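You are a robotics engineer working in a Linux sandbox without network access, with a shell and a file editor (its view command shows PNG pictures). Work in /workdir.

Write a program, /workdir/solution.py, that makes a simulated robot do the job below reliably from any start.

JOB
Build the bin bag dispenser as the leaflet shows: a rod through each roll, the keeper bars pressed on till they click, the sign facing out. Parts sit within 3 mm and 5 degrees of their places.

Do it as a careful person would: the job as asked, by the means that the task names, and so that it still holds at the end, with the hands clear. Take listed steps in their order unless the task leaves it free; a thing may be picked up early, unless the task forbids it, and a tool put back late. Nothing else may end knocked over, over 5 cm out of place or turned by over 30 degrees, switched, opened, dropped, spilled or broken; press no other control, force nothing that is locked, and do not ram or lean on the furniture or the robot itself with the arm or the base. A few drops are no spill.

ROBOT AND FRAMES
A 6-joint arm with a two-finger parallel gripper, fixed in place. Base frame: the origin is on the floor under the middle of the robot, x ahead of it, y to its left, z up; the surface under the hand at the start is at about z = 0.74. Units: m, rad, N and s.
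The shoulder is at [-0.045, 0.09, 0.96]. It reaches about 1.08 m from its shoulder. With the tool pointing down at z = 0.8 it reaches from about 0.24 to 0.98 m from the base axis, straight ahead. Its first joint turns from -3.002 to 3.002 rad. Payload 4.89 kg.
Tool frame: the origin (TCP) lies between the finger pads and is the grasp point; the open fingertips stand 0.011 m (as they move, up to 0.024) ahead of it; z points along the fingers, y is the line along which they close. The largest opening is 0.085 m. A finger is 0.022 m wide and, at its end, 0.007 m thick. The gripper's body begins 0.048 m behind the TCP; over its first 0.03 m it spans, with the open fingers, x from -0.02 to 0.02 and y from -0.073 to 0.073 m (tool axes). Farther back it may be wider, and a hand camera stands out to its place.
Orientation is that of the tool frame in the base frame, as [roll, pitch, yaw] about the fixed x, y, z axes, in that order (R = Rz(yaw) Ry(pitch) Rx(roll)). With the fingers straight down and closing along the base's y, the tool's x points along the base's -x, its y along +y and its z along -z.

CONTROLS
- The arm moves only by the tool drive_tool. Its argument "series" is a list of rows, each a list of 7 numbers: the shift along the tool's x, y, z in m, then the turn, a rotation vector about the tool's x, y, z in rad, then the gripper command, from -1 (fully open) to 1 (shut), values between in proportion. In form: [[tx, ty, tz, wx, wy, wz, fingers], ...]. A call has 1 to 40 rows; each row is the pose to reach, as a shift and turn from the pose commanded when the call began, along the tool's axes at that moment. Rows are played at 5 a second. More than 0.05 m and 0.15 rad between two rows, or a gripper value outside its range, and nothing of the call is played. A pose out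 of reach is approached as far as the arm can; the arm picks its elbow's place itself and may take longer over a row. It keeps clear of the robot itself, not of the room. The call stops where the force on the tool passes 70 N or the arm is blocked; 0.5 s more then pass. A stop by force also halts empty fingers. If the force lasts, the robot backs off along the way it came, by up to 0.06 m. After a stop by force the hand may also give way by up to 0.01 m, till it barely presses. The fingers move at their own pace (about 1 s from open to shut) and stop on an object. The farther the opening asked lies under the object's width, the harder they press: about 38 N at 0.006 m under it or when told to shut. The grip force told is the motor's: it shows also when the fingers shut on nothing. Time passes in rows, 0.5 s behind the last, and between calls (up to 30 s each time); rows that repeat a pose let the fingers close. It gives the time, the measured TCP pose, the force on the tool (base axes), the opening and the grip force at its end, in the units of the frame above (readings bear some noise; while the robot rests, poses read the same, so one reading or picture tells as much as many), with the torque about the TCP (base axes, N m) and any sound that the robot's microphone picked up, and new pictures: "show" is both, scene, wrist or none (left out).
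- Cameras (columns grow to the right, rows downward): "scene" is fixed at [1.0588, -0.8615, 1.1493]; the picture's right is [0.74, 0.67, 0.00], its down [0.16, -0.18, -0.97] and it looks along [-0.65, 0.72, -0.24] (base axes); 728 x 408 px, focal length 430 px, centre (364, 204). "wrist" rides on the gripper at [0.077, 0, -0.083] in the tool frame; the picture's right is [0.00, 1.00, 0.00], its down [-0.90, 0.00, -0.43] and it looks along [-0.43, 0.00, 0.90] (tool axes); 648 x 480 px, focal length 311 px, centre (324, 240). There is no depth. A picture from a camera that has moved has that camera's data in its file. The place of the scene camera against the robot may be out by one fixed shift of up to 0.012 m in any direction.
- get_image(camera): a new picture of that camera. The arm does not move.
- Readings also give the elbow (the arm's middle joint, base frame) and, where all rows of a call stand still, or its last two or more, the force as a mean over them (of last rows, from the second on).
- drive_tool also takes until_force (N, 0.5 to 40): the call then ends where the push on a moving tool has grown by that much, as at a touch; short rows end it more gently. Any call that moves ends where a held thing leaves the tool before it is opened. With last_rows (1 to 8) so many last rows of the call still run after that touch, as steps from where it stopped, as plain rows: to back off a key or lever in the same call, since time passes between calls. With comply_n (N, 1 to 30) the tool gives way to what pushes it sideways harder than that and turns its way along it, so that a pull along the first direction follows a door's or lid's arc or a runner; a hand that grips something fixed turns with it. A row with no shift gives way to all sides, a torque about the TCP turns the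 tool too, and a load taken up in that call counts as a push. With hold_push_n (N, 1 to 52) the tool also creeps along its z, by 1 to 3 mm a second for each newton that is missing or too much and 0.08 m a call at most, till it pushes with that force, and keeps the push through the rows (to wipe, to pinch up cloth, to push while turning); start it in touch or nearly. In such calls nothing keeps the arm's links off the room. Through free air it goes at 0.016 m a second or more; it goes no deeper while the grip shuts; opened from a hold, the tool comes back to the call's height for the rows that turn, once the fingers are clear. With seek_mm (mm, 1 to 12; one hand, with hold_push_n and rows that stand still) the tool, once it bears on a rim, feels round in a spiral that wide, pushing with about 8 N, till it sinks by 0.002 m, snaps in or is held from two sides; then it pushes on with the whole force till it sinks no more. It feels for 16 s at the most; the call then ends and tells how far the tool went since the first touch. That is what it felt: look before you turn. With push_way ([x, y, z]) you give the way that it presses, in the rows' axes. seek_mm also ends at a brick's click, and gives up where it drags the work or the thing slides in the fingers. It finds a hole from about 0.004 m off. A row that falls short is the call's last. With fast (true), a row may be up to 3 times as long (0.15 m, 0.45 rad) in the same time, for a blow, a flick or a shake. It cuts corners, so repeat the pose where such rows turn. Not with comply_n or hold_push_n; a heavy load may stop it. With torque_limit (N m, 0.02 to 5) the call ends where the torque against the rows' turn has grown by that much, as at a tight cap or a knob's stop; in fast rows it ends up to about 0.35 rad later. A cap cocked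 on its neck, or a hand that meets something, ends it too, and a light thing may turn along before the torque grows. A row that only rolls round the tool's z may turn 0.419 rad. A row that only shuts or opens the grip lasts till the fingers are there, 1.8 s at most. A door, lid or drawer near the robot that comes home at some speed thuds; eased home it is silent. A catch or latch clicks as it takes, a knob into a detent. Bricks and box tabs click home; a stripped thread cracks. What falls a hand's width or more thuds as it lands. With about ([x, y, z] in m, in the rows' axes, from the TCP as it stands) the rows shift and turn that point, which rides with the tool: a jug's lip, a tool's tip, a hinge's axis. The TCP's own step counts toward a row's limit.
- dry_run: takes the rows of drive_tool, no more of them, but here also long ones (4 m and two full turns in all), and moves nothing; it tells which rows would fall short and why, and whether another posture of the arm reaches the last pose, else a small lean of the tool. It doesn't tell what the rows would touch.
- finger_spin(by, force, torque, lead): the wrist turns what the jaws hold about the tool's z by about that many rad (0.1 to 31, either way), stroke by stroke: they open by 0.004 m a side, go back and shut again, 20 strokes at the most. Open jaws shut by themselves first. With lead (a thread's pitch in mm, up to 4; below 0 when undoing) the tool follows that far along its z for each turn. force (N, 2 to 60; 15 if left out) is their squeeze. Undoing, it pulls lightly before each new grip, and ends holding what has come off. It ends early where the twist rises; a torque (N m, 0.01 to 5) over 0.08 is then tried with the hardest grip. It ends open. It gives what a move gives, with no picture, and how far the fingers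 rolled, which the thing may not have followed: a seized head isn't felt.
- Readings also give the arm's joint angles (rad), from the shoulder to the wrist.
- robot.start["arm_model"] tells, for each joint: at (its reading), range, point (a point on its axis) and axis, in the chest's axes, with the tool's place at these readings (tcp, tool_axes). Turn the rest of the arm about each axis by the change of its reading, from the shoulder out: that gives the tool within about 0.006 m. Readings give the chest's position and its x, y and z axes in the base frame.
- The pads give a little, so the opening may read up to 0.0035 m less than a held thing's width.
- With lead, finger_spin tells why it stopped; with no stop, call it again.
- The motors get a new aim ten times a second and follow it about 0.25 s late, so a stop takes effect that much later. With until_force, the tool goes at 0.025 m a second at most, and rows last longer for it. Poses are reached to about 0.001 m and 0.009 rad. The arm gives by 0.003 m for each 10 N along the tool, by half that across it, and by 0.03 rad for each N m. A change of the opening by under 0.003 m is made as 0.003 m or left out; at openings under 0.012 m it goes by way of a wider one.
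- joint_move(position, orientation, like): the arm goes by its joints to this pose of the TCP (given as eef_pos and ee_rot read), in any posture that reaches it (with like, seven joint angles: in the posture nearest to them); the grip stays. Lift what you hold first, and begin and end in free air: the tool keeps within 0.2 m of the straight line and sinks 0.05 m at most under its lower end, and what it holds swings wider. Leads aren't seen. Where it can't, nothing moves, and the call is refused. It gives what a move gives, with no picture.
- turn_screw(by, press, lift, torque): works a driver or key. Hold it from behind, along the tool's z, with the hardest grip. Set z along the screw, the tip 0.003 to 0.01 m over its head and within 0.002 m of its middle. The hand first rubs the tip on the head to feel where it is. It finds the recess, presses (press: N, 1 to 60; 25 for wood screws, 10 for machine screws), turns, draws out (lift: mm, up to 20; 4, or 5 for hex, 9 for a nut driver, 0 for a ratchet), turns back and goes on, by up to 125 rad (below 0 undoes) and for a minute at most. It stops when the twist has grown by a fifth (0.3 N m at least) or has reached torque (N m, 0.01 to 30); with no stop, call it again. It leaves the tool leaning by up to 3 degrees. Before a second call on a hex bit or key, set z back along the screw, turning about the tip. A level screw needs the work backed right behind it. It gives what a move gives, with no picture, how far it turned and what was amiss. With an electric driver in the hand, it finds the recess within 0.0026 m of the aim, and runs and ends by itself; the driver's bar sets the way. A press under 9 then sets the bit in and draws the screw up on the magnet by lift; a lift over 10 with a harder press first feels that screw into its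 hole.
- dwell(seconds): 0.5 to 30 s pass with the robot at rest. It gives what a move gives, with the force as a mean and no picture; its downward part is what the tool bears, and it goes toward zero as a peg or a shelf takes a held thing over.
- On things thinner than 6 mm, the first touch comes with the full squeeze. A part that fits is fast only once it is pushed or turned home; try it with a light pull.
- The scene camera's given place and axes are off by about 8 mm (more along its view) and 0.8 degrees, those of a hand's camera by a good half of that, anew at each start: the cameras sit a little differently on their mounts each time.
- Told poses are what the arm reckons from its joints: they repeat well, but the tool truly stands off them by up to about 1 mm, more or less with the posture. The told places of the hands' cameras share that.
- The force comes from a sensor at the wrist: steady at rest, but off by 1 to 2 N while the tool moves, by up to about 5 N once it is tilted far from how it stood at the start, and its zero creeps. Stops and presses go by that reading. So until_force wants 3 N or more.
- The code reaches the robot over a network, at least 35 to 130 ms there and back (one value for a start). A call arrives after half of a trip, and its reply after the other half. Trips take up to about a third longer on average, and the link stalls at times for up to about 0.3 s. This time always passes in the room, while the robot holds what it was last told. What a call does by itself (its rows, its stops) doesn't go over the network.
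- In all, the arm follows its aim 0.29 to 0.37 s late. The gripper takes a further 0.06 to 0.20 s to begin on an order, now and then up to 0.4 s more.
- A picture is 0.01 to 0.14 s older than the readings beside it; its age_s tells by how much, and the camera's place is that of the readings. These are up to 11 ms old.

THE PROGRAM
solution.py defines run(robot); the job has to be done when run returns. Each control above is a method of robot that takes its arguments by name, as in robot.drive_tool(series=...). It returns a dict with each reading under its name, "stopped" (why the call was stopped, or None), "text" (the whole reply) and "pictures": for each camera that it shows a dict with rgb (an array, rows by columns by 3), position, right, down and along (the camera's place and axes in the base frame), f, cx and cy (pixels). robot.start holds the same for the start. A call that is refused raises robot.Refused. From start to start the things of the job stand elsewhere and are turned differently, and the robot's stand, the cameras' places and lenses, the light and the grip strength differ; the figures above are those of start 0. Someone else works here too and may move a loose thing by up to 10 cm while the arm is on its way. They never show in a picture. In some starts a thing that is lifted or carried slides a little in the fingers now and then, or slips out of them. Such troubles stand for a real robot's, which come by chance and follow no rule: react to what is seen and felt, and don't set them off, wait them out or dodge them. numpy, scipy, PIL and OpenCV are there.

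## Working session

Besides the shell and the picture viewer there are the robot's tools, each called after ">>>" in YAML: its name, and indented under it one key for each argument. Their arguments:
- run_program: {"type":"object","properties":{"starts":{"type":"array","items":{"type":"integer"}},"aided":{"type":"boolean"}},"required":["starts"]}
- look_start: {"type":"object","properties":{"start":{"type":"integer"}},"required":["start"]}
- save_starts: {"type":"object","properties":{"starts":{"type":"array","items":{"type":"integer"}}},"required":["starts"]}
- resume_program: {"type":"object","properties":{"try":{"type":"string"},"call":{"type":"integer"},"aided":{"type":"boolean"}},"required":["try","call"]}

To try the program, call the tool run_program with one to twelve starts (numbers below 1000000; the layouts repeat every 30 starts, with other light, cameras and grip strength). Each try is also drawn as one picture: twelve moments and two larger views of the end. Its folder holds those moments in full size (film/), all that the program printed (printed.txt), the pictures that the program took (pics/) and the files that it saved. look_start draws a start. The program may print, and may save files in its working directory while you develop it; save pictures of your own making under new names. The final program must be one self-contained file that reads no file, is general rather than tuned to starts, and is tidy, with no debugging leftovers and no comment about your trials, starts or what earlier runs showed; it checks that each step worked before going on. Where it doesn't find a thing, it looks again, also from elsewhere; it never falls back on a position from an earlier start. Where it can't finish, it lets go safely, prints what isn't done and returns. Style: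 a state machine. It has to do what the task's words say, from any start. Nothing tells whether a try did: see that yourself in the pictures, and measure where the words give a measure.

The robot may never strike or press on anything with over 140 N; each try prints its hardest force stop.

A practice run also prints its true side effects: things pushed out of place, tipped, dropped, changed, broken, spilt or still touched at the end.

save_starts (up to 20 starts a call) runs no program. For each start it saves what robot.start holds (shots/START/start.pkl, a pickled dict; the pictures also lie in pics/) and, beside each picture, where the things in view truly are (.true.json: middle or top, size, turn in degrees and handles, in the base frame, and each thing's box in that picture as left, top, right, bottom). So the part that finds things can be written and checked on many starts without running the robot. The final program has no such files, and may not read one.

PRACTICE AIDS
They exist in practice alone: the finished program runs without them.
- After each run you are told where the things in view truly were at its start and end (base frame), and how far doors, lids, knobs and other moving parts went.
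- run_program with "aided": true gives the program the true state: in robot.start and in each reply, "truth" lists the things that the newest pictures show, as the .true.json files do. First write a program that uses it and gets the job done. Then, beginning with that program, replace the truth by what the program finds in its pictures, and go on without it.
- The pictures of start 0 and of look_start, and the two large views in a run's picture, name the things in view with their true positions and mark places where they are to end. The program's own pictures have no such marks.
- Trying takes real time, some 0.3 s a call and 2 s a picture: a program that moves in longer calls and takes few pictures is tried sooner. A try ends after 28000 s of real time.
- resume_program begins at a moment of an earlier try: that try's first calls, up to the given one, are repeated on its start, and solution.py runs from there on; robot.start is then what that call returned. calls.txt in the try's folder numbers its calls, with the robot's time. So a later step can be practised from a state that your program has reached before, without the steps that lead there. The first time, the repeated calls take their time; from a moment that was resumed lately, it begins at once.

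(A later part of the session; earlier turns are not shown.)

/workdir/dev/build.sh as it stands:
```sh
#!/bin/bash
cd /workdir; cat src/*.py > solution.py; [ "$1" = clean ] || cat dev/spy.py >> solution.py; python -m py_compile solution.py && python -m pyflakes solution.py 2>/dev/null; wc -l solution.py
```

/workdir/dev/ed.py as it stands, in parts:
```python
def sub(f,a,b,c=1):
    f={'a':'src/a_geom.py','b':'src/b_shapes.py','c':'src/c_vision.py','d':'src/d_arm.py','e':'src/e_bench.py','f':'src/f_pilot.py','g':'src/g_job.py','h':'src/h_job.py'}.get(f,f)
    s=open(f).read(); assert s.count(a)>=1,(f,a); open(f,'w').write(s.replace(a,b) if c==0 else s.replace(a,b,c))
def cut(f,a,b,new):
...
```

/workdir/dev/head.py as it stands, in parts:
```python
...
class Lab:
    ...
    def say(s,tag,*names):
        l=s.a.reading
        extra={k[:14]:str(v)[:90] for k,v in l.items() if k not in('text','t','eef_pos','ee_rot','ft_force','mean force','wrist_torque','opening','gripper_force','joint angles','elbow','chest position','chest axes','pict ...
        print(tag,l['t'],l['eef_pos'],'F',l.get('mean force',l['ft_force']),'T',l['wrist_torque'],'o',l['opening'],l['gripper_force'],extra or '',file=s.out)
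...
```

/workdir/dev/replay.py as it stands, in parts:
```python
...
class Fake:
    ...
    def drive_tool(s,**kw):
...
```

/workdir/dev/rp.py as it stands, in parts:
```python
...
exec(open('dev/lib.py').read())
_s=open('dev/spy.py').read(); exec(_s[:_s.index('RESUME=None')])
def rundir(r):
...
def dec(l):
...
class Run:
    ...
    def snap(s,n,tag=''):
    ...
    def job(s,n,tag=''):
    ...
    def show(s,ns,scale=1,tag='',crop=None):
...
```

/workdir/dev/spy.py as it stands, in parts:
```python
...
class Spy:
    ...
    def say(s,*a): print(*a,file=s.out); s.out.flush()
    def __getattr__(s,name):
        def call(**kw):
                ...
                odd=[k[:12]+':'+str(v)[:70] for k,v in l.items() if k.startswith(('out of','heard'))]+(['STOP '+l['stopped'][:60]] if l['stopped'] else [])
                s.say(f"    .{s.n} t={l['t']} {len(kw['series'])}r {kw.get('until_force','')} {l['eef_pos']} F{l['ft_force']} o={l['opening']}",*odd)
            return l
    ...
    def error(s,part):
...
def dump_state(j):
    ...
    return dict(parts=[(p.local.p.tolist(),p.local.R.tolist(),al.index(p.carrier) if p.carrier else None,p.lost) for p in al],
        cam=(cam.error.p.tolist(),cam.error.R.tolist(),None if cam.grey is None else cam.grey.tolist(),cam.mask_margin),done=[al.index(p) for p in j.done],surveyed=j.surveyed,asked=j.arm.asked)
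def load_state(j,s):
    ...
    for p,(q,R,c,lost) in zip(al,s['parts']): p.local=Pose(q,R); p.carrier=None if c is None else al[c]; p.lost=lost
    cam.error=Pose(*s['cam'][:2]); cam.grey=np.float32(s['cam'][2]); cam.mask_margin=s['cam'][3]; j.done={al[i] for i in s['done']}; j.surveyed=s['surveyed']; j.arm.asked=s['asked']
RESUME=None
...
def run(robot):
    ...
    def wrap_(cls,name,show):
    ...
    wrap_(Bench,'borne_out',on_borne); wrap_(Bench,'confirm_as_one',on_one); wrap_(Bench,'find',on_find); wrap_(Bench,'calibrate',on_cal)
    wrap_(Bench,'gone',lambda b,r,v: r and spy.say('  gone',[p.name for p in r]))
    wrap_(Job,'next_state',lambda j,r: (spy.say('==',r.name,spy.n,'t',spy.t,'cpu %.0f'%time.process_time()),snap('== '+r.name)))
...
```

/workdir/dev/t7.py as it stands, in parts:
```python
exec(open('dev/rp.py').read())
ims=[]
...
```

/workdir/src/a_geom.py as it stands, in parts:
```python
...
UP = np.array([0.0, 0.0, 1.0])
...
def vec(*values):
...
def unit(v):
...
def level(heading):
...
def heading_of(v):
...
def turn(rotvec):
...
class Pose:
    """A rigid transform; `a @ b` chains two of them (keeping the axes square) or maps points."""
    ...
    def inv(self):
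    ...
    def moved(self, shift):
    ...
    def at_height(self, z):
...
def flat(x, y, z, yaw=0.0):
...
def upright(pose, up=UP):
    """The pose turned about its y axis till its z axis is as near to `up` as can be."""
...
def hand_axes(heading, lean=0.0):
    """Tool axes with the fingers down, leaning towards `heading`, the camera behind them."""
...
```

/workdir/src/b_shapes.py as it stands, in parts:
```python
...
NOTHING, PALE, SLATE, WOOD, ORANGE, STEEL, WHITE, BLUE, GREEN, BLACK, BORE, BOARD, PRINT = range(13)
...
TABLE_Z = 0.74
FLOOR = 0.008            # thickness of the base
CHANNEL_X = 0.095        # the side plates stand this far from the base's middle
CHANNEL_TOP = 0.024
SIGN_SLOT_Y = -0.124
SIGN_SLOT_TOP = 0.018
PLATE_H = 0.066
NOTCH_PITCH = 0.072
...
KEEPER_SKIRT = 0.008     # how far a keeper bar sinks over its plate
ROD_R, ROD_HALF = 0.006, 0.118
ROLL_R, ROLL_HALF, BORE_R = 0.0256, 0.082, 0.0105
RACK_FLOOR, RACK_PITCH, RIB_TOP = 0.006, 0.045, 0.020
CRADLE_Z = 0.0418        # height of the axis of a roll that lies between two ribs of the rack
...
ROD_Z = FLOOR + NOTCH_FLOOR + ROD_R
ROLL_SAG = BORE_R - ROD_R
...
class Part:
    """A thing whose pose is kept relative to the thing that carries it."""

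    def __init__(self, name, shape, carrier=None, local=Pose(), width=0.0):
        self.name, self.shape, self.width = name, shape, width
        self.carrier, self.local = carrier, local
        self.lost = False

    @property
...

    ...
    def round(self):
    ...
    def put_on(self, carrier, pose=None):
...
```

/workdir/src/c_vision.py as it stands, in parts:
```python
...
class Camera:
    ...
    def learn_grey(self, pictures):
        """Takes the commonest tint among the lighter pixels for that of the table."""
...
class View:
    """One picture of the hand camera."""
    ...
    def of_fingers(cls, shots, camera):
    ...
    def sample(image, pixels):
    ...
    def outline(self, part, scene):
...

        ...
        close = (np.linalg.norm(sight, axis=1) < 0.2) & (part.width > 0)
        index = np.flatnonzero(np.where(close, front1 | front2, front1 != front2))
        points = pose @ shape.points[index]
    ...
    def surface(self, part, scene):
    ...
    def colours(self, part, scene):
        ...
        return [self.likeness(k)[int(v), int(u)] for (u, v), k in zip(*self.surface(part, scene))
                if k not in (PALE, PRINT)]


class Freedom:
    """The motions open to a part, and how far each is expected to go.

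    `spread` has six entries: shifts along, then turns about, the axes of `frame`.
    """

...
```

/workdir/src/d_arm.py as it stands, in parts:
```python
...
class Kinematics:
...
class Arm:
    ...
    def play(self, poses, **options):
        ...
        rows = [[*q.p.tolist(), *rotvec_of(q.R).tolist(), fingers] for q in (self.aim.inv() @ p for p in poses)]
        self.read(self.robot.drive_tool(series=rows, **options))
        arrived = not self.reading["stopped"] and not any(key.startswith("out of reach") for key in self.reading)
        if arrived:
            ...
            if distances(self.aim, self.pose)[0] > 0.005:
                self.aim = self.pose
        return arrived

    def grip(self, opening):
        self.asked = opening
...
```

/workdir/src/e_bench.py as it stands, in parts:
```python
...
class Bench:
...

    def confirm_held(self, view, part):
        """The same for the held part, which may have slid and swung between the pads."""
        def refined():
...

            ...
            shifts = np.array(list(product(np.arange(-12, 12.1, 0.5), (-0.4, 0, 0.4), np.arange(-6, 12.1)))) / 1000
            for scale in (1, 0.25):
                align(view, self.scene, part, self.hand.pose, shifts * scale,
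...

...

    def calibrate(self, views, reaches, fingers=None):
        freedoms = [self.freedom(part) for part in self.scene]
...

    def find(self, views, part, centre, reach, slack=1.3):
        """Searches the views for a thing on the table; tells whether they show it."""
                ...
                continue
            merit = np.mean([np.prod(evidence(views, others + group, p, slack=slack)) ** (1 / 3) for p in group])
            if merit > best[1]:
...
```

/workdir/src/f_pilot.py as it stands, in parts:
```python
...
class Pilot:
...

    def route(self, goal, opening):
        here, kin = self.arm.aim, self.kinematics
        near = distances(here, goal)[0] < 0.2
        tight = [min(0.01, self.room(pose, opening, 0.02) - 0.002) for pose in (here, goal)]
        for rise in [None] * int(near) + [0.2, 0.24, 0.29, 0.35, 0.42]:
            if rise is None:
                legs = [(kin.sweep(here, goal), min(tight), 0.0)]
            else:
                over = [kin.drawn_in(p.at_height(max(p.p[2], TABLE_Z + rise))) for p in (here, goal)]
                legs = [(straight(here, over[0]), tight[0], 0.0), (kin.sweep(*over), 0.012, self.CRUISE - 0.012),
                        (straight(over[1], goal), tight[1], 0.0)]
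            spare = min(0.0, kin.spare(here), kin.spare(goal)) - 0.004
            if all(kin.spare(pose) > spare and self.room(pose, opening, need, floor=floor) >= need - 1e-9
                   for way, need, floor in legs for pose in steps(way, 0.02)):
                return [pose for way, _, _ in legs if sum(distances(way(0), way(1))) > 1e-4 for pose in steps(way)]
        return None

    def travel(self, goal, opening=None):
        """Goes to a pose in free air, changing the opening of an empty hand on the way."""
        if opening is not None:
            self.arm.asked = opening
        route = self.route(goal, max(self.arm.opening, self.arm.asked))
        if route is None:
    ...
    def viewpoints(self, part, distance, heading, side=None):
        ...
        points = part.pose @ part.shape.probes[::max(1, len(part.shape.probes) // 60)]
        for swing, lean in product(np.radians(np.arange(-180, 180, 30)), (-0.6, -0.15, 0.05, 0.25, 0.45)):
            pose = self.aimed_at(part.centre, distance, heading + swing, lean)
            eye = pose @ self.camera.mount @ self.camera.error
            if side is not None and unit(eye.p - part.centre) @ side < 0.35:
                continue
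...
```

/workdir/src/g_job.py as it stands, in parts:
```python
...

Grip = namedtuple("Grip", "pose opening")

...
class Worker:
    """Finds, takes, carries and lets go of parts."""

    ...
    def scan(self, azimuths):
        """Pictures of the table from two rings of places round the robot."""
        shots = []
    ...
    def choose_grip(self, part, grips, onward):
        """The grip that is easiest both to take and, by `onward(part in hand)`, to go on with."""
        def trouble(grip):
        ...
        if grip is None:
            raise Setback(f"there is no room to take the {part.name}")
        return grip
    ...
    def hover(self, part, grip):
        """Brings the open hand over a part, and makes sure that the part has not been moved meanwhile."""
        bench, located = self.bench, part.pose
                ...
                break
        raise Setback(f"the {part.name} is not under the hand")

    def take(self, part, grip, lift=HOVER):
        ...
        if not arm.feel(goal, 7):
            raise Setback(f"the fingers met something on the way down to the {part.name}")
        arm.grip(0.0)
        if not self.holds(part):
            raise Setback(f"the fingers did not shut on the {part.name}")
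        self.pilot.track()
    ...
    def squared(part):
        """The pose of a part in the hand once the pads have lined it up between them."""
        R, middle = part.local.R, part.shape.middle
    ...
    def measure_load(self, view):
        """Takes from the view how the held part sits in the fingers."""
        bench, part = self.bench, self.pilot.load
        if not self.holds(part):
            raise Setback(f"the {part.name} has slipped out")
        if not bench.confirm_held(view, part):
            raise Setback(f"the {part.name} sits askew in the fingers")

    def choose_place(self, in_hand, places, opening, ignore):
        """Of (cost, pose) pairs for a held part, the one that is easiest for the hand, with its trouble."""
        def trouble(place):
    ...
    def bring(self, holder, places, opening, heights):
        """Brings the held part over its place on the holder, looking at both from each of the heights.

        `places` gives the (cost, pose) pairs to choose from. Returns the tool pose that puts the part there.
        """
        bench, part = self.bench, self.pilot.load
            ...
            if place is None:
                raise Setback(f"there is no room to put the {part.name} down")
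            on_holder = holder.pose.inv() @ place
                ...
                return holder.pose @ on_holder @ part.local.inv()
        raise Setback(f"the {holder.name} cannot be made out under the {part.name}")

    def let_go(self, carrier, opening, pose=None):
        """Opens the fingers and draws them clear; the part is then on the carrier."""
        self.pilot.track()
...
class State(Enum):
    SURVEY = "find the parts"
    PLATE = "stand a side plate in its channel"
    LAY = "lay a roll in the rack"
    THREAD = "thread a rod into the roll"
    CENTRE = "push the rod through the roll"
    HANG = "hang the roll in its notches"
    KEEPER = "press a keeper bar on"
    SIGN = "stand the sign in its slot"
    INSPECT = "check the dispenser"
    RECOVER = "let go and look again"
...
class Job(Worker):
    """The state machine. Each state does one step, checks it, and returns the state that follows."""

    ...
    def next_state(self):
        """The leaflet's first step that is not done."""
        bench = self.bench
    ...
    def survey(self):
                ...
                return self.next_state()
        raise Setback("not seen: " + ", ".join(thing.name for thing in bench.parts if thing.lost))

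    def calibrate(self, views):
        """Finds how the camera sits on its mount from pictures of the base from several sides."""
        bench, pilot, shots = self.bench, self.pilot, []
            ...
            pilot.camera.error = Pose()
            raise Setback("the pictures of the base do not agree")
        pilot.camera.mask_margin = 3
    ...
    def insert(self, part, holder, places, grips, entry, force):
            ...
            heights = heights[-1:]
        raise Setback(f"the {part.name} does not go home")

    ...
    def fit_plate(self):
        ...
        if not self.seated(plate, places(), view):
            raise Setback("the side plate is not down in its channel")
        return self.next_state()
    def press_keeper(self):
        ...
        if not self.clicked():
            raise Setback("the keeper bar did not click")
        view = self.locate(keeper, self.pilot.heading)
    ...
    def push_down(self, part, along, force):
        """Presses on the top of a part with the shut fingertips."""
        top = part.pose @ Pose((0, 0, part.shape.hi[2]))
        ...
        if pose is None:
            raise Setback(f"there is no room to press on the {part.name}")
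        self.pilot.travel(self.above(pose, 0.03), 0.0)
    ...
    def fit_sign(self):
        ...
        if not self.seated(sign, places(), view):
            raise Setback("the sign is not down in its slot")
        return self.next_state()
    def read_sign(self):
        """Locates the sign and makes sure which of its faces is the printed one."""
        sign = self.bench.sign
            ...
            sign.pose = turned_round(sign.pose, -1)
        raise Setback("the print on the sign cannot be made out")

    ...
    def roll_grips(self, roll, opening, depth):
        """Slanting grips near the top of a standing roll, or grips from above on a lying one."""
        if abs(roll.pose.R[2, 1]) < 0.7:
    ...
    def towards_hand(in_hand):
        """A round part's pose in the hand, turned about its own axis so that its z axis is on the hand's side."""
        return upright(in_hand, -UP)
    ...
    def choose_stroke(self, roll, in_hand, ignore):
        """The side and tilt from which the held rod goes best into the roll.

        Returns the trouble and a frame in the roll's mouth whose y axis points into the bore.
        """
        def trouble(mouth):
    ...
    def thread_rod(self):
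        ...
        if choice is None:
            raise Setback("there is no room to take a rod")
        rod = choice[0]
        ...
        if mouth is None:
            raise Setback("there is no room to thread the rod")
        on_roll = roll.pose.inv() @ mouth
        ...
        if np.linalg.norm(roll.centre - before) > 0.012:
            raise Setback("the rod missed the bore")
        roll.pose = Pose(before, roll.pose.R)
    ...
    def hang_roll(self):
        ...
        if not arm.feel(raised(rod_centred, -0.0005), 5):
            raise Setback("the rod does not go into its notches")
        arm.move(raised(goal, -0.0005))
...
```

View /workdir/runs/018_start6/film.png

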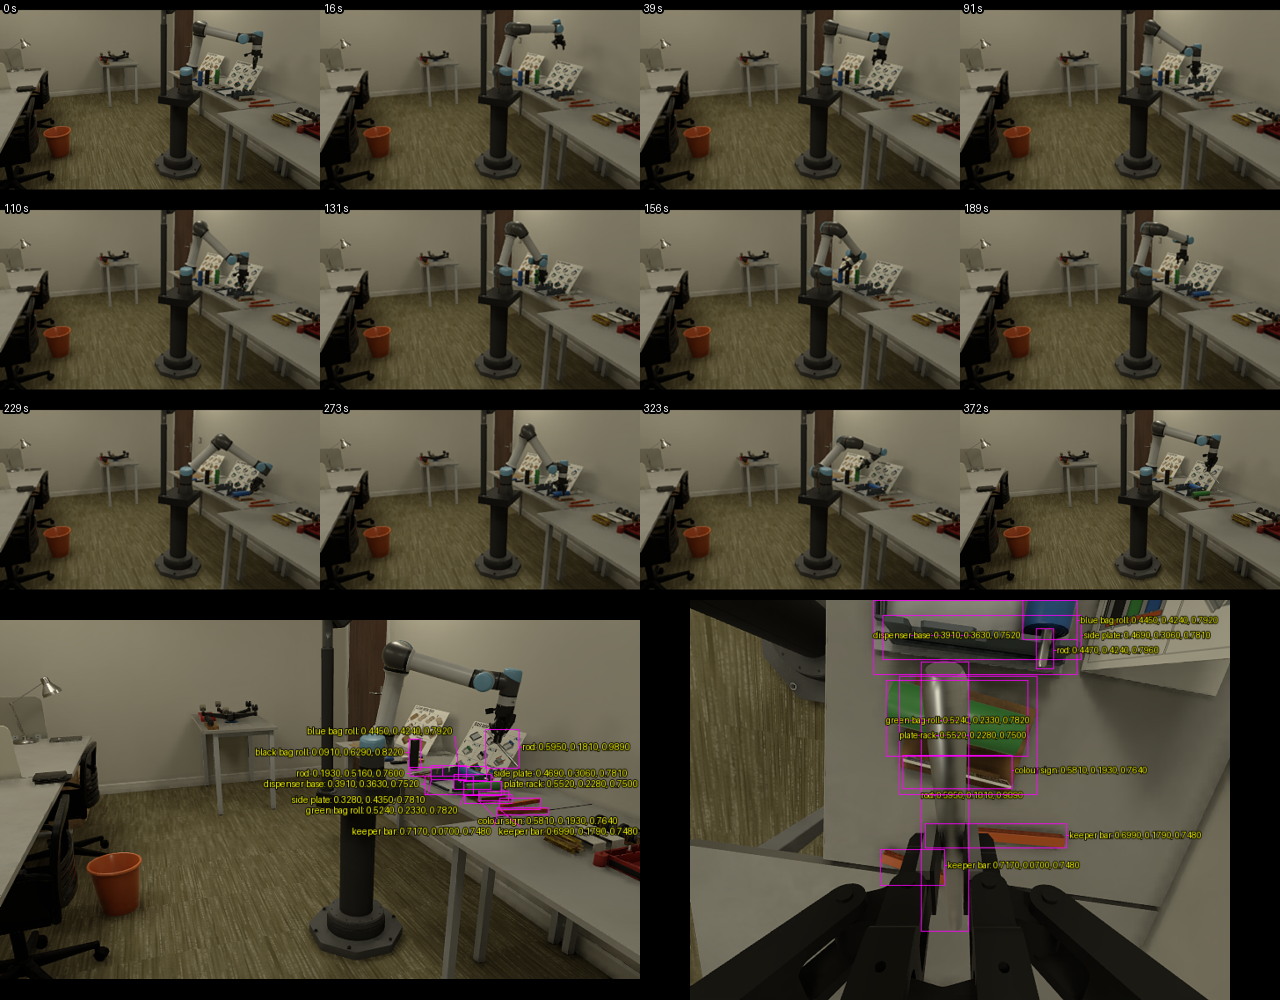

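```bash
cd /workdir; cp -r src /tmp/src_018; cat > src/g_worker.py <<'E'


# ---------------------------------------------------------------- handling parts

Grip = namedtuple("Grip", "pose opening")

BOTH_WAYS = (1, -1)
HOVER = 0.06
FAN, WIDE_FAN = (5, 30, 55, 80), (-70, -45, -20, 5, 30, 55, 80, 105, 130)
FAN_MIDDLE, FAN_REACH = (0.42, 0.45), 0.62


def turned_round(pose, way):
    return pose @ flat(0, 0, 0, 0 if way > 0 else math.pi)


def tilted(pose, tilt):
    return pose @ Pose(R=turn((0, tilt, 0)))


def near(a, b):
    return np.linalg.norm(a.p - b.p) < 0.008 and abs(a.R[:, 1] @ b.R[:, 1]) > 0.998


class Worker:
    """Finds, takes, carries and lets go of parts."""

    def __init__(self, robot):
        self.bench = Bench()
        self.pilot = Pilot(robot, self.bench)
        self.arm = self.pilot.arm

    # ------------------------------------------------------------ looking

    def scan(self, azimuths):
        """Pictures of the table from two rings of places round the robot."""
        shots = []
        for ring, (radius, rise, lean) in enumerate(((0.54, 0.45, -0.15), (0.74, 0.42, 0.3))):
            for azimuth in np.radians(azimuths[::-1] if ring else azimuths):
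                pose = Pose(level(azimuth) * radius + UP * (TABLE_Z + rise), hand_axes(azimuth, lean))
                self.pilot.travel(self.pilot.kinematics.drawn_in(pose), None if self.pilot.load else Arm.FULL_OPENING)
                shots.append((self.arm.picture(), self.arm.opening))
        return shots

    def views(self, shots):
        return [View(picture, opening, self.pilot.camera) for picture, opening in shots]

    def seek(self, thing):
        """Looks for a lost thing round its last place, then all over the table."""
        bench, centre, views = self.bench, thing.centre, []
        for pose in self.pilot.viewpoints(thing, 0.42, heading_of(centre))[:3]:
            views.append(self.pilot.look_from(pose))
            if len(views) > 1 and bench.find_in_berths(views, thing, centre, 0.2):
                return
        if views and bench.find_fallen(views, thing, centre, 0.3):
            return
        views = self.views(self.scan(FAN))
        if not bench.find_in_berths(views, thing, FAN_MIDDLE, FAN_REACH):
            bench.find_fallen(views, thing, FAN_MIDDLE, FAN_REACH)

    def look(self):
        """A new view; gives up the step if it shows that something on the table has been moved."""
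        view = self.pilot.look()
        gone = self.bench.gone(view)
        for thing in gone:
            self.bench.lose(thing)
        if gone:
            raise Setback("no longer in its place: " + ", ".join(thing.name for thing in gone))
        return view

    def locate(self, part, heading=None, distance=0.34, side=None):
        """Looks at a part from above and takes its place from the view, which it returns."""
        bench, root = self.bench, self.bench.root(part)
        if not part.known:
            raise Setback(f"the {part.name} has not been found")
        missing, facing = part, heading_of(part.centre) if heading is None else heading
        for pose in self.pilot.viewpoints(part, distance, facing, side)[:2]:
            self.pilot.travel(pose, None if self.pilot.load else Arm.FULL_OPENING)
            view = self.look()
            missing = next((p for p in dict.fromkeys((root, part)) if not bench.confirm([view], p)), None)
            if missing is None:
                return view
        bench.lose(missing)
        raise Setback(f"the {missing.name} is not where it was")

    # ------------------------------------------------------------ taking

    def choose_grip(self, part, grips, onward):
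        """The grip that is easiest both to take and, by `onward(part in hand)`, to go on with."""
        def trouble(grip):
            poses = [grip.pose, raised(grip.pose, 0.015), raised(grip.pose, 0.03)]
            own = self.pilot.trouble(poses, grip.opening, self.bench.group(part))
            return own + onward(grip.pose.inv() @ part.pose) if own < math.inf else own

        _, grip = cheapest(grips, trouble)
        if grip is None:
            raise Setback(f"there is no room to take the {part.name}")
        return grip

    def above(self, pose, height):
        return self.pilot.kinematics.drawn_in(raised(pose, height))

    def hover(self, part, grip):
        """Brings the open hand over a part, and makes sure that the part has not been moved meanwhile."""
        bench, located = self.bench, part.pose
        for second_try in (False, True):
            self.pilot.travel(self.above(grip.pose, HOVER), grip.opening)
            view = self.look()
            sharp = bench.confirm_as_one(view, bench.root(part))
            seen = evidence([view], bench.scene, part, slack=4.0)
            if seen.colour > 0.5 and (second_try or sharp and seen.sides > 0.4) and near(part.pose, located):
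                return
            self.locate(part)
            if not near(part.pose, located):
                break
        raise Setback(f"the {part.name} is not under the hand")

    def grasp(self, part, grip):
        """Comes down on a part that has been located and shuts the fingers on it."""
        arm, on_part = self.arm, part.pose.inv() @ grip.pose
        self.hover(part, grip)
        goal = grip.pose.moved((part.pose @ on_part).p - grip.pose.p) if part.round else part.pose @ on_part
        arm.move(raised(goal, 0.03))
        if not arm.feel(goal, 7):
            raise Setback(f"the fingers met something on the way down to the {part.name}")
        arm.grip(0.0)
        if not self.holds(part):
            raise Setback(f"the fingers did not shut on the {part.name}")

    def take(self, part, grip):
        self.grasp(part, grip)
        self.pilot.track()
        part.berths = [(part.carrier, part.local)]
        part.put_on(self.bench.hand)
        part.local = self.squared(part)
        self.withdraw()
        self.measure_load(self.pilot.look())

    @staticmethod
    def squared(part):
        """The pose of a part in the hand once the pads have lined it up between them."""
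        R, middle = part.local.R, part.shape.middle
        grip_point = vec(middle[0], part.local.inv().p[1], middle[2])
        for axis in [1] if part.round else np.argsort(np.abs(R[1]))[:2]:
            R = turn(np.cross(R[:, axis], unit(R[:, axis] * (1, 0, 1)))) @ R
        return Pose((part.local @ grip_point) * (1, 0, 1) - R @ grip_point, R)

    def holds(self, part):
        return -0.0036 < self.arm.opening - part.width < 0.003

    def measure_load(self, view):
        """Takes from the view how the held part sits in the fingers."""
        part = self.pilot.load
        if not self.holds(part):
            raise Setback(f"the {part.name} has slipped out")
        if not self.bench.confirm_held(view, part):
            raise Setback(f"the {part.name} sits askew in the fingers")

    # ------------------------------------------------------------ putting down

    def choose_place(self, in_hand, places, opening, ignore):
        """Of (cost, pose) pairs for a held part, the one that is easiest for the hand, with its trouble."""
        def trouble(place):
            tool = place @ in_hand.inv()
            return self.pilot.trouble([tool, raised(tool, 0.015), raised(tool, 0.035)], opening, ignore)

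        return cheapest(places, trouble)

    def bring(self, holder, places, opening, heights):
        """Brings the held part over its place on the holder, looking at both from each of the heights.

        `places` gives the (cost, pose) pairs to choose from. Returns the tool pose that puts the part there.
        """
        bench, part, root = self.bench, self.pilot.load, self.bench.root(holder)
        for _ in range(3):
            _, place = self.choose_place(part.local, places(), opening, bench.group(part))
            if place is None or not holder.known:
                raise Setback(f"there is no room to put the {part.name} down")
            on_holder = holder.pose.inv() @ place
            part.berths[1:] = [(holder, on_holder)]
            for height in heights:
                self.pilot.travel(self.above(holder.pose @ on_holder @ part.local.inv(), height))
                view, before = self.pilot.look(), holder.centre
                self.measure_load(view)
                if not bench.confirm_as_one(view, root) or np.linalg.norm(holder.centre - before) > 0.01:
                    self.locate(root)
                    break
            else:
                return holder.pose @ on_holder @ part.local.inv()
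        raise Setback(f"the {holder.name} cannot be made out under the {part.name}")

    def let_go(self, carrier, opening, pose=None):
        """Opens the fingers and draws them clear; the part is then on the carrier."""
        self.pilot.track()
        self.pilot.load.put_on(carrier, pose)
        self.arm.grip(opening)
        self.withdraw()

    def withdraw(self):
        here = self.arm.aim
        self.arm.move(raised(here, 0.03), 0.012, rest=0)
        self.arm.move(self.above(here, HOVER))
        self.pilot.track()

    def put_back(self):
        """Sets the held part down by feel where it was taken from; where it then lies has to be seen."""
        part = self.pilot.load
        carrier, local = part.berths[0]
        tilts = np.radians(np.arange(0, 360, 15)) if part.round else [0]
        places = [(0, tilted(carrier.pose @ local, tilt)) for tilt in tilts]
        _, place = self.choose_place(part.local, places, part.width + 0.01, self.bench.group(part))
        goal = (place or carrier.pose @ local) @ part.local.inv()
        self.pilot.travel(self.above(goal, 0.05))
        self.arm.feel(raised(goal, -0.004), 5)
        self.let_go(carrier, part.width + 0.01, carrier.pose @ local)
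        self.bench.lose(part)
E
git mv 2>/dev/null; rm src/g_job.py; cat > src/h_job.py <<'E'


# ---------------------------------------------------------------- the job

class State(Enum):
    SURVEY = "find the parts"
    PLATE = "stand a side plate in its channel"
    LAY = "lay a roll in the rack"
    THREAD = "thread a rod into the roll"
    CENTRE = "push the rod through the roll"
    HANG = "hang the roll in its notches"
    KEEPER = "press a keeper bar on"
    SIGN = "stand the sign in its slot"
    INSPECT = "check the dispenser"
    RECOVER = "get clear and look again"
    END = "end"


class Job(Worker):
    """The state machine. Each state does one step, checks it, and returns the state that follows."""

    ATTEMPTS = 7

    def __init__(self, robot):
        super().__init__(robot)
        self.done = set()
        self.surveyed = False
        self.kept = None         # a part that has stayed in the hand through one setback

    def run(self):
        handlers = {State.SURVEY: self.survey, State.PLATE: self.fit_plate, State.LAY: self.lay_roll,
                    State.THREAD: self.thread_rod, State.CENTRE: self.centre_rod, State.HANG: self.hang_roll,
                    State.KEEPER: self.press_keeper, State.SIGN: self.fit_sign, State.INSPECT: self.inspect,
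                    State.RECOVER: self.recover}
        visits, state = Counter(), self.next_state()
        while state is not State.END:
            step = state, len(self.done)
            visits[step] += 1
            if visits[step] > self.ATTEMPTS * (2 if state is State.RECOVER else 1):
                break
            try:
                state = handlers[state]()
            except Setback as setback:
                print(f"Setback while trying to {state.value}: {setback}.")
                state = State.RECOVER
        self.finish()

    def next_state(self):
        """The leaflet's first step that is not done."""
        bench = self.bench
        if not self.surveyed:
            return State.SURVEY
        if self.first_open(bench.plates):
            return State.PLATE
        if roll := self.first_open(bench.rolls):
            rod = self.rod_in(roll)
            if rod and abs(rod.local.p[1]) < 0.004:
                return State.HANG
            if roll.carrier is not bench.rack or abs(roll.local.p[1]) > 0.035 and not self.pilot.load:
                return State.LAY
            return State.CENTRE if rod else State.THREAD
        if self.first_open(bench.keepers):
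            return State.KEEPER
        return State.INSPECT if bench.sign in self.done else State.SIGN

    def first_open(self, parts):
        return next((part for part in parts if part not in self.done), None)

    def rod_in(self, roll):
        return next((rod for rod in self.bench.rods if rod.carrier is roll and not rod.lost), None)

    # ------------------------------------------------------------ survey

    def survey(self):
        bench, pilot = self.bench, self.pilot
        for azimuths, middle, reach in ((FAN, FAN_MIDDLE, FAN_REACH), (WIDE_FAN, (0.15, 0.0), 1.0)):
            shots = self.scan(azimuths)
            pilot.camera.learn_grey([picture for picture, _ in shots])
            views = self.views(shots)
            if bench.find(views, bench.base, middle, reach, slack=3.0):
                shots += self.calibrate(views)
                views = self.views(shots)
                for thing in bench.parts:
                    if thing.lost:
                        bench.find(views, thing, middle, reach)
                bench.calibrate(views, WIDE[1:], View.of_fingers(shots, pilot.camera))
            if not any(thing.lost for thing in bench.parts if thing is not bench.leaflet):
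                self.surveyed = True
                return self.next_state()
        raise Setback("not seen: " + ", ".join(thing.name for thing in bench.parts if thing.lost))

    def calibrate(self, views):
        """Finds how the camera sits on its mount from pictures of the base from several sides."""
        bench, pilot, shots = self.bench, self.pilot, []
        centre = bench.base.centre
        for swing, distance, lean in ((1.5, 0.40, 0.0), (0.0, 0.38, 0.25), (-1.5, 0.40, -0.25), (-2.5, 0.42, -0.1)):
            pose = pilot.aimed_at(centre, distance, heading_of(centre) + swing, lean)
            pose = pose.at_height(max(pose.p[2], TABLE_Z + 0.3))
            pilot.travel(pilot.kinematics.drawn_in(pose))
            shots.append((self.arm.picture(), self.arm.opening))
        close = self.views(shots)
        bench.calibrate(views, WIDE)
        bench.calibrate(views + close, (14, 11) + WIDE)
        if not all(bench.borne_out([view], bench.base) for view in close):
            pilot.camera.error = Pose()
            raise Setback("the pictures of the base do not agree")
        pilot.camera.mask_margin = 3
        return shots

    # ------------------------------------------------------------ side plates, keeper bars and the sign

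    def fetch_flat(self, part, places, aside, depth):
        """Takes a flat part by its upper edge, `aside` from its middle so that the camera is over its end."""
        top = part.pose @ Pose((0, 0, part.shape.hi[2]))
        grips = [(3 * abs(lean), Grip(straddle(top, -way * aside, depth - 0.008 * abs(lean), part.width, way, lean),
                                      part.width + 0.016))
                 for way, lean in product(BOTH_WAYS, (0, 0.15, -0.15, 0.3, -0.3))]
        self.take(part, self.choose_grip(
            part, grips, lambda in_hand: self.choose_place(in_hand, places(), part.width + 0.01, [part])[0]))

    def insert(self, holder, places, entry, force):
        """Pushes the held part down into or onto its holder, which it enters by `entry`."""
        arm, part = self.arm, self.pilot.load
        opening, heights = part.width + 0.01, (entry + 0.1, entry + 0.012)
        ends = vec(0, 1, 0) * [[part.shape.lo[1]], [part.shape.hi[1]]]
        for nudge in (0, 0, 0.0015, -0.0015):
            goal = self.bring(holder, places, opening, heights)
            place, goal = goal @ part.local, goal.moved(nudge * part.pose.R[:, 1])
            arm.move(raised(goal, entry + 0.004))
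            arm.sounds.clear()
            arm.feel(raised(goal, -0.01 - 0.0003 * force), force, 0.0025)
            if not self.clicked():
                self.measure_load(self.pilot.look())
            if self.clicked() or (place.inv() @ part.pose @ ends)[:, 2].max() < 0.55 * entry:
                self.let_go(holder, opening, place)
                return
            arm.move(raised(arm.aim, entry), 0.008)
            heights = heights[-1:]
        raise Setback(f"the {part.name} does not go home")

    def clicked(self):
        return any(word in sound for sound in self.arm.sounds for word in ("snap", "click"))

    def seated(self, part, places, view):
        """Tells whether the view shows the part in the nearest of its places."""
        seen = part.pose
        part.pose = min((place for _, place in places), key=lambda place: sum(distances(place, seen)))
        proof = evidence([view], self.bench.scene, part, slack=2.0)
        return distances(seen, part.pose)[0] < 0.0025 and proof.sides > 0.6 and proof.ends > 0.4 and proof.colour > 0.6

    def fit_plate(self):
        bench, plate = self.bench, self.first_open(self.bench.plates)
        taken = [np.sign(p.local.p[0]) for p in bench.plates if p in self.done]

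        def places():
            return [(0, turned_round(bench.base.pose @ flat(side * CHANNEL_X, 0, FLOOR), way))
                    for side, way in product(BOTH_WAYS, BOTH_WAYS) if side not in taken]

        if not self.pilot.load:
            self.locate(plate)
            self.fetch_flat(plate, places, 0.036, 0.022)
        self.insert(bench.base, places, CHANNEL_TOP - FLOOR, 14)
        if not self.seated(plate, places(), self.locate(plate, self.pilot.heading)):
            raise Setback("the side plate is not down in its channel")
        self.done.add(plate)
        return self.next_state()

    def press_keeper(self):
        bench, keeper = self.bench, self.first_open(self.bench.keepers)
        plate = next(p for p in bench.plates if not any(k.carrier is p for k in bench.keepers if k in self.done))

        def places():
            top = plate.pose @ (0, 0, PLATE_H - KEEPER_SKIRT)
            return [(0, turned_round(Pose(top, upright(plate.pose).R), way)) for way in BOTH_WAYS]

        if not self.pilot.load:
            self.locate(plate, bench.base.pose.yaw + math.pi / 2)
            self.locate(keeper)
            self.fetch_flat(keeper, places, 0.036, 0.0115)
        self.insert(plate, places, KEEPER_SKIRT, 30)
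        for along in (0, 0.07, -0.07):
            if not self.clicked():
                self.push_down(keeper, along, 35)
        if not self.clicked():
            raise Setback("the keeper bar did not click")
        self.done.add(keeper)
        return self.next_state()

    def push_down(self, part, along, force):
        """Presses on the top of a part with the shut fingertips."""
        top = part.pose @ Pose((0, 0, part.shape.hi[2]))
        _, pose = cheapest([(0, straddle(top, along, 0, 0, way)) for way in BOTH_WAYS],
                           lambda pose: self.pilot.trouble([pose, raised(pose, 0.03)], 0, [part]))
        if pose is None:
            raise Setback(f"there is no room to press on the {part.name}")
        self.pilot.travel(self.above(pose, 0.03), 0.0)
        self.arm.move(raised(pose, 0.012))
        self.arm.feel(raised(pose, -0.006 - 0.0003 * force), force, 0.0025)
        self.withdraw()

    def fit_sign(self):
        bench, sign = self.bench, self.bench.sign

        def places():
            return [(0, bench.base.pose @ flat(0, SIGN_SLOT_Y, FLOOR, math.pi / 2))]

        if not self.pilot.load:
            self.read_sign()
            self.fetch_flat(sign, places, 0.0, 0.010)
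        self.insert(bench.base, places, SIGN_SLOT_TOP - FLOOR, 12)
        if not self.seated(sign, places(), self.locate(sign, bench.base.pose.yaw + math.pi / 2)):
            raise Setback("the sign is not down in its slot")
        self.done.add(sign)
        return self.next_state()

    def read_sign(self):
        """Locates the sign and makes sure which of its faces is the printed one."""
        sign = self.bench.sign
        for _ in range(2):
            view = self.locate(sign, sign.pose.yaw, 0.3, side=-sign.pose.R[:, 0])
            if view.print_tint(sign, self.bench.scene) > 0.07:
                return
            sign.pose = turned_round(sign.pose, -1)
        raise Setback("the print on the sign cannot be made out")

    # ------------------------------------------------------------ rolls and rods

    def roll_grips(self, roll, opening, depth):
        """Slanting grips near the top of a standing roll, or grips from above on a lying one."""
        if abs(roll.pose.R[2, 1]) < 0.7:
            return [(3 * abs(lean) + 3 * abs(tilt),
                     Grip(straddle(upright(roll.pose), 0, depth, roll.width, way, lean, tilt), opening))
                    for way, lean, tilt in product(BOTH_WAYS, (0, 0.2, -0.2, 0.4, -0.4), (0, 0.35, -0.35))]
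        frame = Pose(roll.centre, STANDING.R)
        return [(3 * abs(lean - 0.72) + 0.3 * (way < 0) + 40 * (0.032 - below),
                 Grip(straddle(frame, below - ROLL_HALF, 0.014, roll.width, way, way * lean, tilt), opening))
                for way, lean, below, tilt in product(BOTH_WAYS, (0.6, 0.72, 0.85, 1.0), (0.032, 0.022),
                                                      np.radians(np.arange(0, 360, 10)))]

    @staticmethod
    def towards_hand(in_hand):
        """A round part's pose in the hand, turned about its own axis so that its z axis is on the hand's side."""
        return upright(in_hand, -UP)

    def fetch_roll(self, roll, places, openings, depth):
        """Takes a roll with a grip that suits the places; `openings` are those for taking it and for letting go."""
        @lru_cache(None)
        def onward(key):
            in_hand = Pose(key[:3], np.reshape(key[3:], (3, 3)))
            return self.choose_place(in_hand, places(), openings[1], self.bench.group(roll))[0]

        def key_of(in_hand):
            pose = self.towards_hand(in_hand)
            return tuple(np.r_[pose.p, pose.R.ravel()].round(3) + 0.0)

        self.take(roll, self.choose_grip(roll, self.roll_grips(roll, openings[0], depth), lambda p: onward(key_of(p))))

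    def lay_roll(self):
        bench, arm, roll = self.bench, self.arm, self.first_open(self.bench.rolls)

        def places():
            return [(2 * abs(tilt) + 30 * abs(shift),
                     turned_round(tilted(bench.rack.pose @ Pose((-RACK_PITCH / 2, shift, CRADLE_Z)), tilt), way))
                    for way, tilt, shift in product(BOTH_WAYS, (0, 0.25, -0.25, 0.5, -0.5), (0, 0.02, -0.02))]

        if not self.pilot.load:
            self.locate(roll, distance=0.4)
            self.fetch_roll(roll, places, (0.07, 0.062), 0.012)
        roll.local = self.towards_hand(roll.local)
        goal = self.bring(bench.rack, places, 0.062, (0.14,))
        self.pilot.travel(self.above(goal, 0.035))
        arm.feel(raised(goal, -0.008), 4.5)
        self.pilot.track()
        lying = bench.rack.pose.inv() @ roll.pose
        way = lying.R[1, 1]
        self.let_go(bench.rack, 0.062, turned_round(bench.rack.pose @ flat(-RACK_PITCH / 2, lying.p[1], CRADLE_Z), way))
        self.locate(roll)
        return self.next_state()

    def choose_stroke(self, roll, in_hand, ignore):
        """The side and tilt from which the held rod goes best into the roll.

        Returns the trouble and a frame in the roll's mouth whose y axis points into the bore.
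        """
        def trouble(mouth):
            poses = [mouth @ Pose((0, depth - ROD_HALF, 0)) @ in_hand.inv() for depth in (-0.02, 0.06, 0.11, 0.135)]
            return self.pilot.trouble(poses + [raised(poses[0], 0.04), raised(poses[-1], 0.03)], 0.02, ignore)

        mouths = [(1.5 * abs(tilt), tilted(turned_round(upright(roll.pose), way), tilt) @ Pose((0, -ROLL_HALF, 0)))
                  for way, tilt in product(BOTH_WAYS, np.radians(np.arange(-50, 51, 10)))]
        return cheapest(mouths, trouble)

    def fetch_rod(self, roll):
        """Takes a rod with the hand leaning along it, so that the hand stays clear of the roll at the end."""
        bench = self.bench
        rods = [rod for rod in bench.rods if rod.known and rod.carrier not in bench.rolls]
        if not rods:
            raise Setback("there is no rod to be had")
        self.locate(bench.root(rods[0]))
        _, lean = min((self.choose_stroke(roll, straddle(Pose(), -0.036, 0.008, 2 * ROD_R, 1, lean).inv(), [roll])[0]
                       + 5 * (0.52 - lean), lean) for lean in (0.52, 0.44))

        def trouble(choice):
            rod, grip = choice
            return self.pilot.trouble([raised(grip.pose, height) for height in (0, 0.03, HOVER)], grip.opening, [rod])

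        choices = [(2 * abs(tilt) + 250 * (0.01 - depth),
                    (rod, Grip(straddle(upright(rod.pose), -way * 0.036, depth, rod.width, way, lean, tilt), 0.022)))
                   for rod, way, depth, tilt in product(rods, BOTH_WAYS, (0.01, 0.008, 0.006, 0.001),
                                                        (0, 0.12, -0.12, 0.35, -0.35, 0.6, -0.6))
                   if bench.root(rod) is bench.root(rods[0])]
        _, choice = cheapest(choices, trouble)
        if choice is None:
            raise Setback("there is no room to take a rod")
        self.take(*choice)

    def thread_rod(self):
        bench, arm, roll = self.bench, self.arm, self.first_open(self.bench.rolls)
        if not self.pilot.load:
            self.fetch_rod(roll)
        rod = self.pilot.load
        rod.local = self.towards_hand(turned_round(rod.local, -rod.local.R[0, 1]))
        self.locate(roll)
        _, mouth = self.choose_stroke(roll, rod.local, [roll, rod])
        if mouth is None:
            raise Setback("there is no room to thread the rod")

        def inside(depth):
            return mouth @ Pose((0, depth - ROD_HALF, 0)) @ rod.local.inv()

        self.pilot.travel(inside(-0.02))
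        for depth in (-0.014, -0.008):
            arm.move(inside(depth))
            view = self.look()
            self.measure_load(view)
        if evidence([view], bench.scene, roll).colour < 0.4:
            raise Setback(f"the {roll.name} is not in front of the rod")
        arm.move(inside(-0.005))
        if not arm.feel(inside(0.025), 6) or self.pushed_along(roll, 0.025 * mouth.R[:, 1]):
            arm.move(inside(-0.02), 0.01)
            raise Setback("the rod missed the bore")
        rod.put_on(roll, upright(mouth) @ Pose((0, 0.135 - ROD_HALF, -ROLL_SAG)))
        self.push_rod(rod, arm.aim.moved(0.11 * mouth.R[:, 1]))
        return self.next_state()

    def pushed_along(self, roll, shift):
        """Tells whether a new view shows the roll shifted so, rather than where it was."""
        view, before, merits = self.pilot.look(), roll.pose, []
        for pose in (before.moved(shift), before):
            roll.pose = pose
            fit([view], self.bench.scene, [Freedom(roll, (0.001, 0.001, 0.001, 0, 0, 0))], FINE)
            merits.append(sum(evidence([view], self.bench.scene, roll)))
        roll.pose = before.moved(shift) if merits[0] > merits[1] + 0.3 else before
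        return merits[0] > merits[1] + 0.3

    def push_rod(self, rod, goal):
        """Pushes the gripped rod on to the place that it has been given in its roll, and lets go of it."""
        self.arm.feel(goal, 8)
        rod.pose = rod.pose.moved(self.arm.aim.p - goal.p)
        self.arm.grip(0.022)
        self.withdraw()
        self.locate(rod)

    def centre_rod(self):
        arm, roll = self.arm, self.first_open(self.bench.rolls)
        rod = self.rod_in(roll)
        tail = upright(turned_round(Pose(rod.centre, roll.pose.R), -rod.local.p[1]))

        def shift():
            return -rod.local.p[1] * roll.pose.R[:, 1]

        def onward(in_hand):
            end = rod.pose.moved(shift()) @ in_hand.inv()
            return self.pilot.trouble([end, raised(end, 0.03)], 0.022, [rod])

        grips = [(2 * abs(tilt) + 2 * abs(lean) + (way < 0),
                  Grip(straddle(tail, 0.014 - ROD_HALF, 0.008, rod.width, way, lean, tilt), 0.026))
                 for way, lean, tilt in product(BOTH_WAYS, (0, 0.25, -0.25), (0, 0.3, -0.3, 0.6, -0.6))]
        self.grasp(rod, self.choose_grip(rod, grips, onward))
        arm.move(arm.aim.moved(UP * 0.0025), rest=0)
        goal, rod.pose = arm.aim.moved(shift()), rod.pose.moved(shift())
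        self.push_rod(rod, goal)
        return self.next_state()

    def hang_roll(self):
        bench, arm, roll = self.bench, self.arm, self.first_open(self.bench.rolls)
        rod, notch = self.rod_in(roll), NOTCH_PITCH * (1 - bench.rolls.index(roll))

        def places():
            return [(0, turned_round(bench.base.pose @ flat(0, notch, ROD_Z, math.pi / 2), way)) for way in BOTH_WAYS]

        if not self.pilot.load:
            self.fetch_roll(roll, places, (0.062, 0.058), 0.009)
        roll.local, rod.pose = self.towards_hand(roll.local), rod.pose
        clear = FLOOR + PLATE_H + ROD_R + ROLL_SAG - ROD_Z
        goal = self.bring(bench.base, places, 0.058, (clear + 0.1, clear + 0.04))
        rod_centred = goal.moved(-rod.local.p[1] * (goal @ roll.local).R[:, 1])
        arm.move(raised(rod_centred, clear + 0.005))
        if not arm.feel(raised(rod_centred, -0.0005), 5):
            raise Setback("the rod does not go into its notches")
        arm.move(raised(goal, -0.0005))
        arm.feel(raised(goal, -ROLL_SAG), 4)
        place = goal @ roll.local
        self.let_go(bench.base, 0.058, place.moved(-UP * ROLL_SAG))
        rod.pose = place
        self.locate(rod, self.pilot.heading)
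        if max(abs((place.inv() @ part.centre)[1]) for part in (roll, rod)) < 0.002:
            self.done.add(roll)
        return self.next_state()

    # ------------------------------------------------------------ checking, recovering and ending

    def inspect(self):
        bench = self.bench
        views = [self.locate(bench.base, bench.base.pose.yaw + swing) for swing in (math.pi / 2, 0)]
        for part in list(self.done):
            if not bench.borne_out(views, part):
                self.done.discard(part)
        return State.END

    def recover(self):
        """Draws the hand back, sets down a part that it cannot go on with, and looks for what is lost."""
        bench, arm, load = self.bench, self.arm, self.pilot.load
        if load and not self.holds(load):
            self.pilot.track()
            bench.lose(load)
        if not self.pilot.load and arm.asked == 0:
            arm.grip(min(arm.opening + 0.01, Arm.FULL_OPENING))
        if arm.pose.p[2] < TABLE_Z + 0.18:
            self.withdraw()
        if self.pilot.load and (load is self.kept or not bench.confirm_held(self.pilot.look(), load, 2)):
            self.put_back()
        self.kept = self.pilot.load
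        for thing in bench.parts if self.surveyed else ():
            if thing.lost and thing is not bench.leaflet:
                self.seek(thing)
        return self.next_state()

    def finish(self):
        """Leaves the hand empty, open and high up, and says what is not done."""
        bench, pilot = self.bench, self.pilot
        try:
            if pilot.load and self.holds(pilot.load):
                self.put_back()
            pilot.travel(pilot.kinematics.drawn_in(self.arm.aim.at_height(TABLE_Z + 0.35)), Arm.FULL_OPENING)
        except Setback as setback:
            print(f"The hand is not clear: {setback}.")
        missing = [part.name for part in (*bench.plates, *bench.rolls, *bench.keepers, bench.sign) if part not in self.done]
        print("Not done: " + ", ".join(missing) + "." if missing else "The dispenser is built.")


def run(robot):
    Job(robot).run()
E
cat > /tmp/e.py <<'E'
exec(open('dev/ed.py').read())
# arm
sub('d','''        self.read(self.robot.drive_tool(series=rows, **options))
''','''        held = self.opening if self.asked == 0 and self.reading["gripper_force"] > 10 else 0.0
        try:
            self.read(self.robot.drive_tool(series=rows, **options))
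        except self.robot.Refused as refusal:
            raise Setback(f"a move was refused ({refusal})") from refusal
''')
sub('d','''                self.aim = self.pose
        return arrived''','''                self.aim = self.pose
        if held > 0.002 and self.opening < 0.4 * held:
            raise Setback("the part has slipped out of the fingers")
        return arrived''')
# parts
sub('b','''    """A thing whose pose is kept relative to the thing that carries it."""''','''    """A thing whose pose is kept relative to the thing that carries it.

    `berths` are the (carrier, pose on it) pairs where it is first looked for when it is lost.
    """''')
sub('b',"        self.lost = False\n","        self.lost, self.berths = False, []\n")
# vision
sub('c',"        index = np.flatnonzero(np.where(close, front1 | front2, front1 != front2))","        index = np.flatnonzero(np.where(close | (shape.paints != shape.paints[0]), front1 | front2, front1 != front2))")
sub('c','''                if k not in (PALE, PRINT)]
''','''                if k not in (PALE, PRINT)]

    def print_tint(self, part, scene):
        """How blue or green the picture is where the part's print should show."""
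        pixels, paints = self.surface(part, scene)
        r, g, b = (self.sample(self.rgb, pixels[None, paints == PRINT])[0] + 0.03).T
        return np.log(np.maximum(g, b) / r).clip(0).sum() / max(len(r), 20)
''')
# bench
sub('e','''    def confirm_held(self, view, part):
        """The same for the held part, which may have slid and swung between the pads."""''','''    def confirm_held(self, view, part, leeway=1):
        """The same for the held part, which may have slid and swung between the pads."""''')
sub('e',"            for scale in (1, 0.25):","            for scale in (leeway, leeway / 4):")
sub('e','''    def calibrate(self''','''    def lose(self, part):
        """Notes that a part has to be looked for."""
        if part.carrier is self.hand:
            part.put_on(self.table, part.pose.moved(UP * (TABLE_Z + 0.03 - part.centre[2])))
        else:
            part.berths = [(part.carrier, part.local)]
        part.lost = True

    def calibrate(self''')
sub('e',"merit = np.mean([np.prod(evidence(views, others + group, p, slack=slack)) ** (1 / 3) for p in group])","merit = self.merit(views, others + group, group, slack)")
sub('e','''    def find(self''','''    def merit(self, views, scene, parts, slack=1.3):
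        return np.mean([np.prod(evidence(views, scene, p, slack=max(slack, 3.0 * (p in self.rods)))) ** (1 / 3) for p in parts])

    def find(self''')
open('src/e_bench.py','a').write('''
    def find_in_berths(self, views, part, centre, reach):
        """The same for a part that is back where it was or was to go, if shifted."""
        last, group = (part.carrier, part.local), self.group(part)
        best = last, 0.7
        for carrier, local in part.berths:
            part.carrier, part.local = carrier, local
            if carrier is self.table:
                if self.find(views, part, centre, reach):
                    return True
                continue
            for shift in np.arange(-1, 1.01, 1 / 16) * 0.128 if carrier in self.rolls else np.arange(-0.04, 0.041, 0.008):
                part.local = local @ Pose((0, shift, 0))
                fit(views, self.scene + group, [self.freedom(part)], WIDE[::2] + FINE)
                merit = self.merit(views, self.scene + group, [part]) * carrier.known
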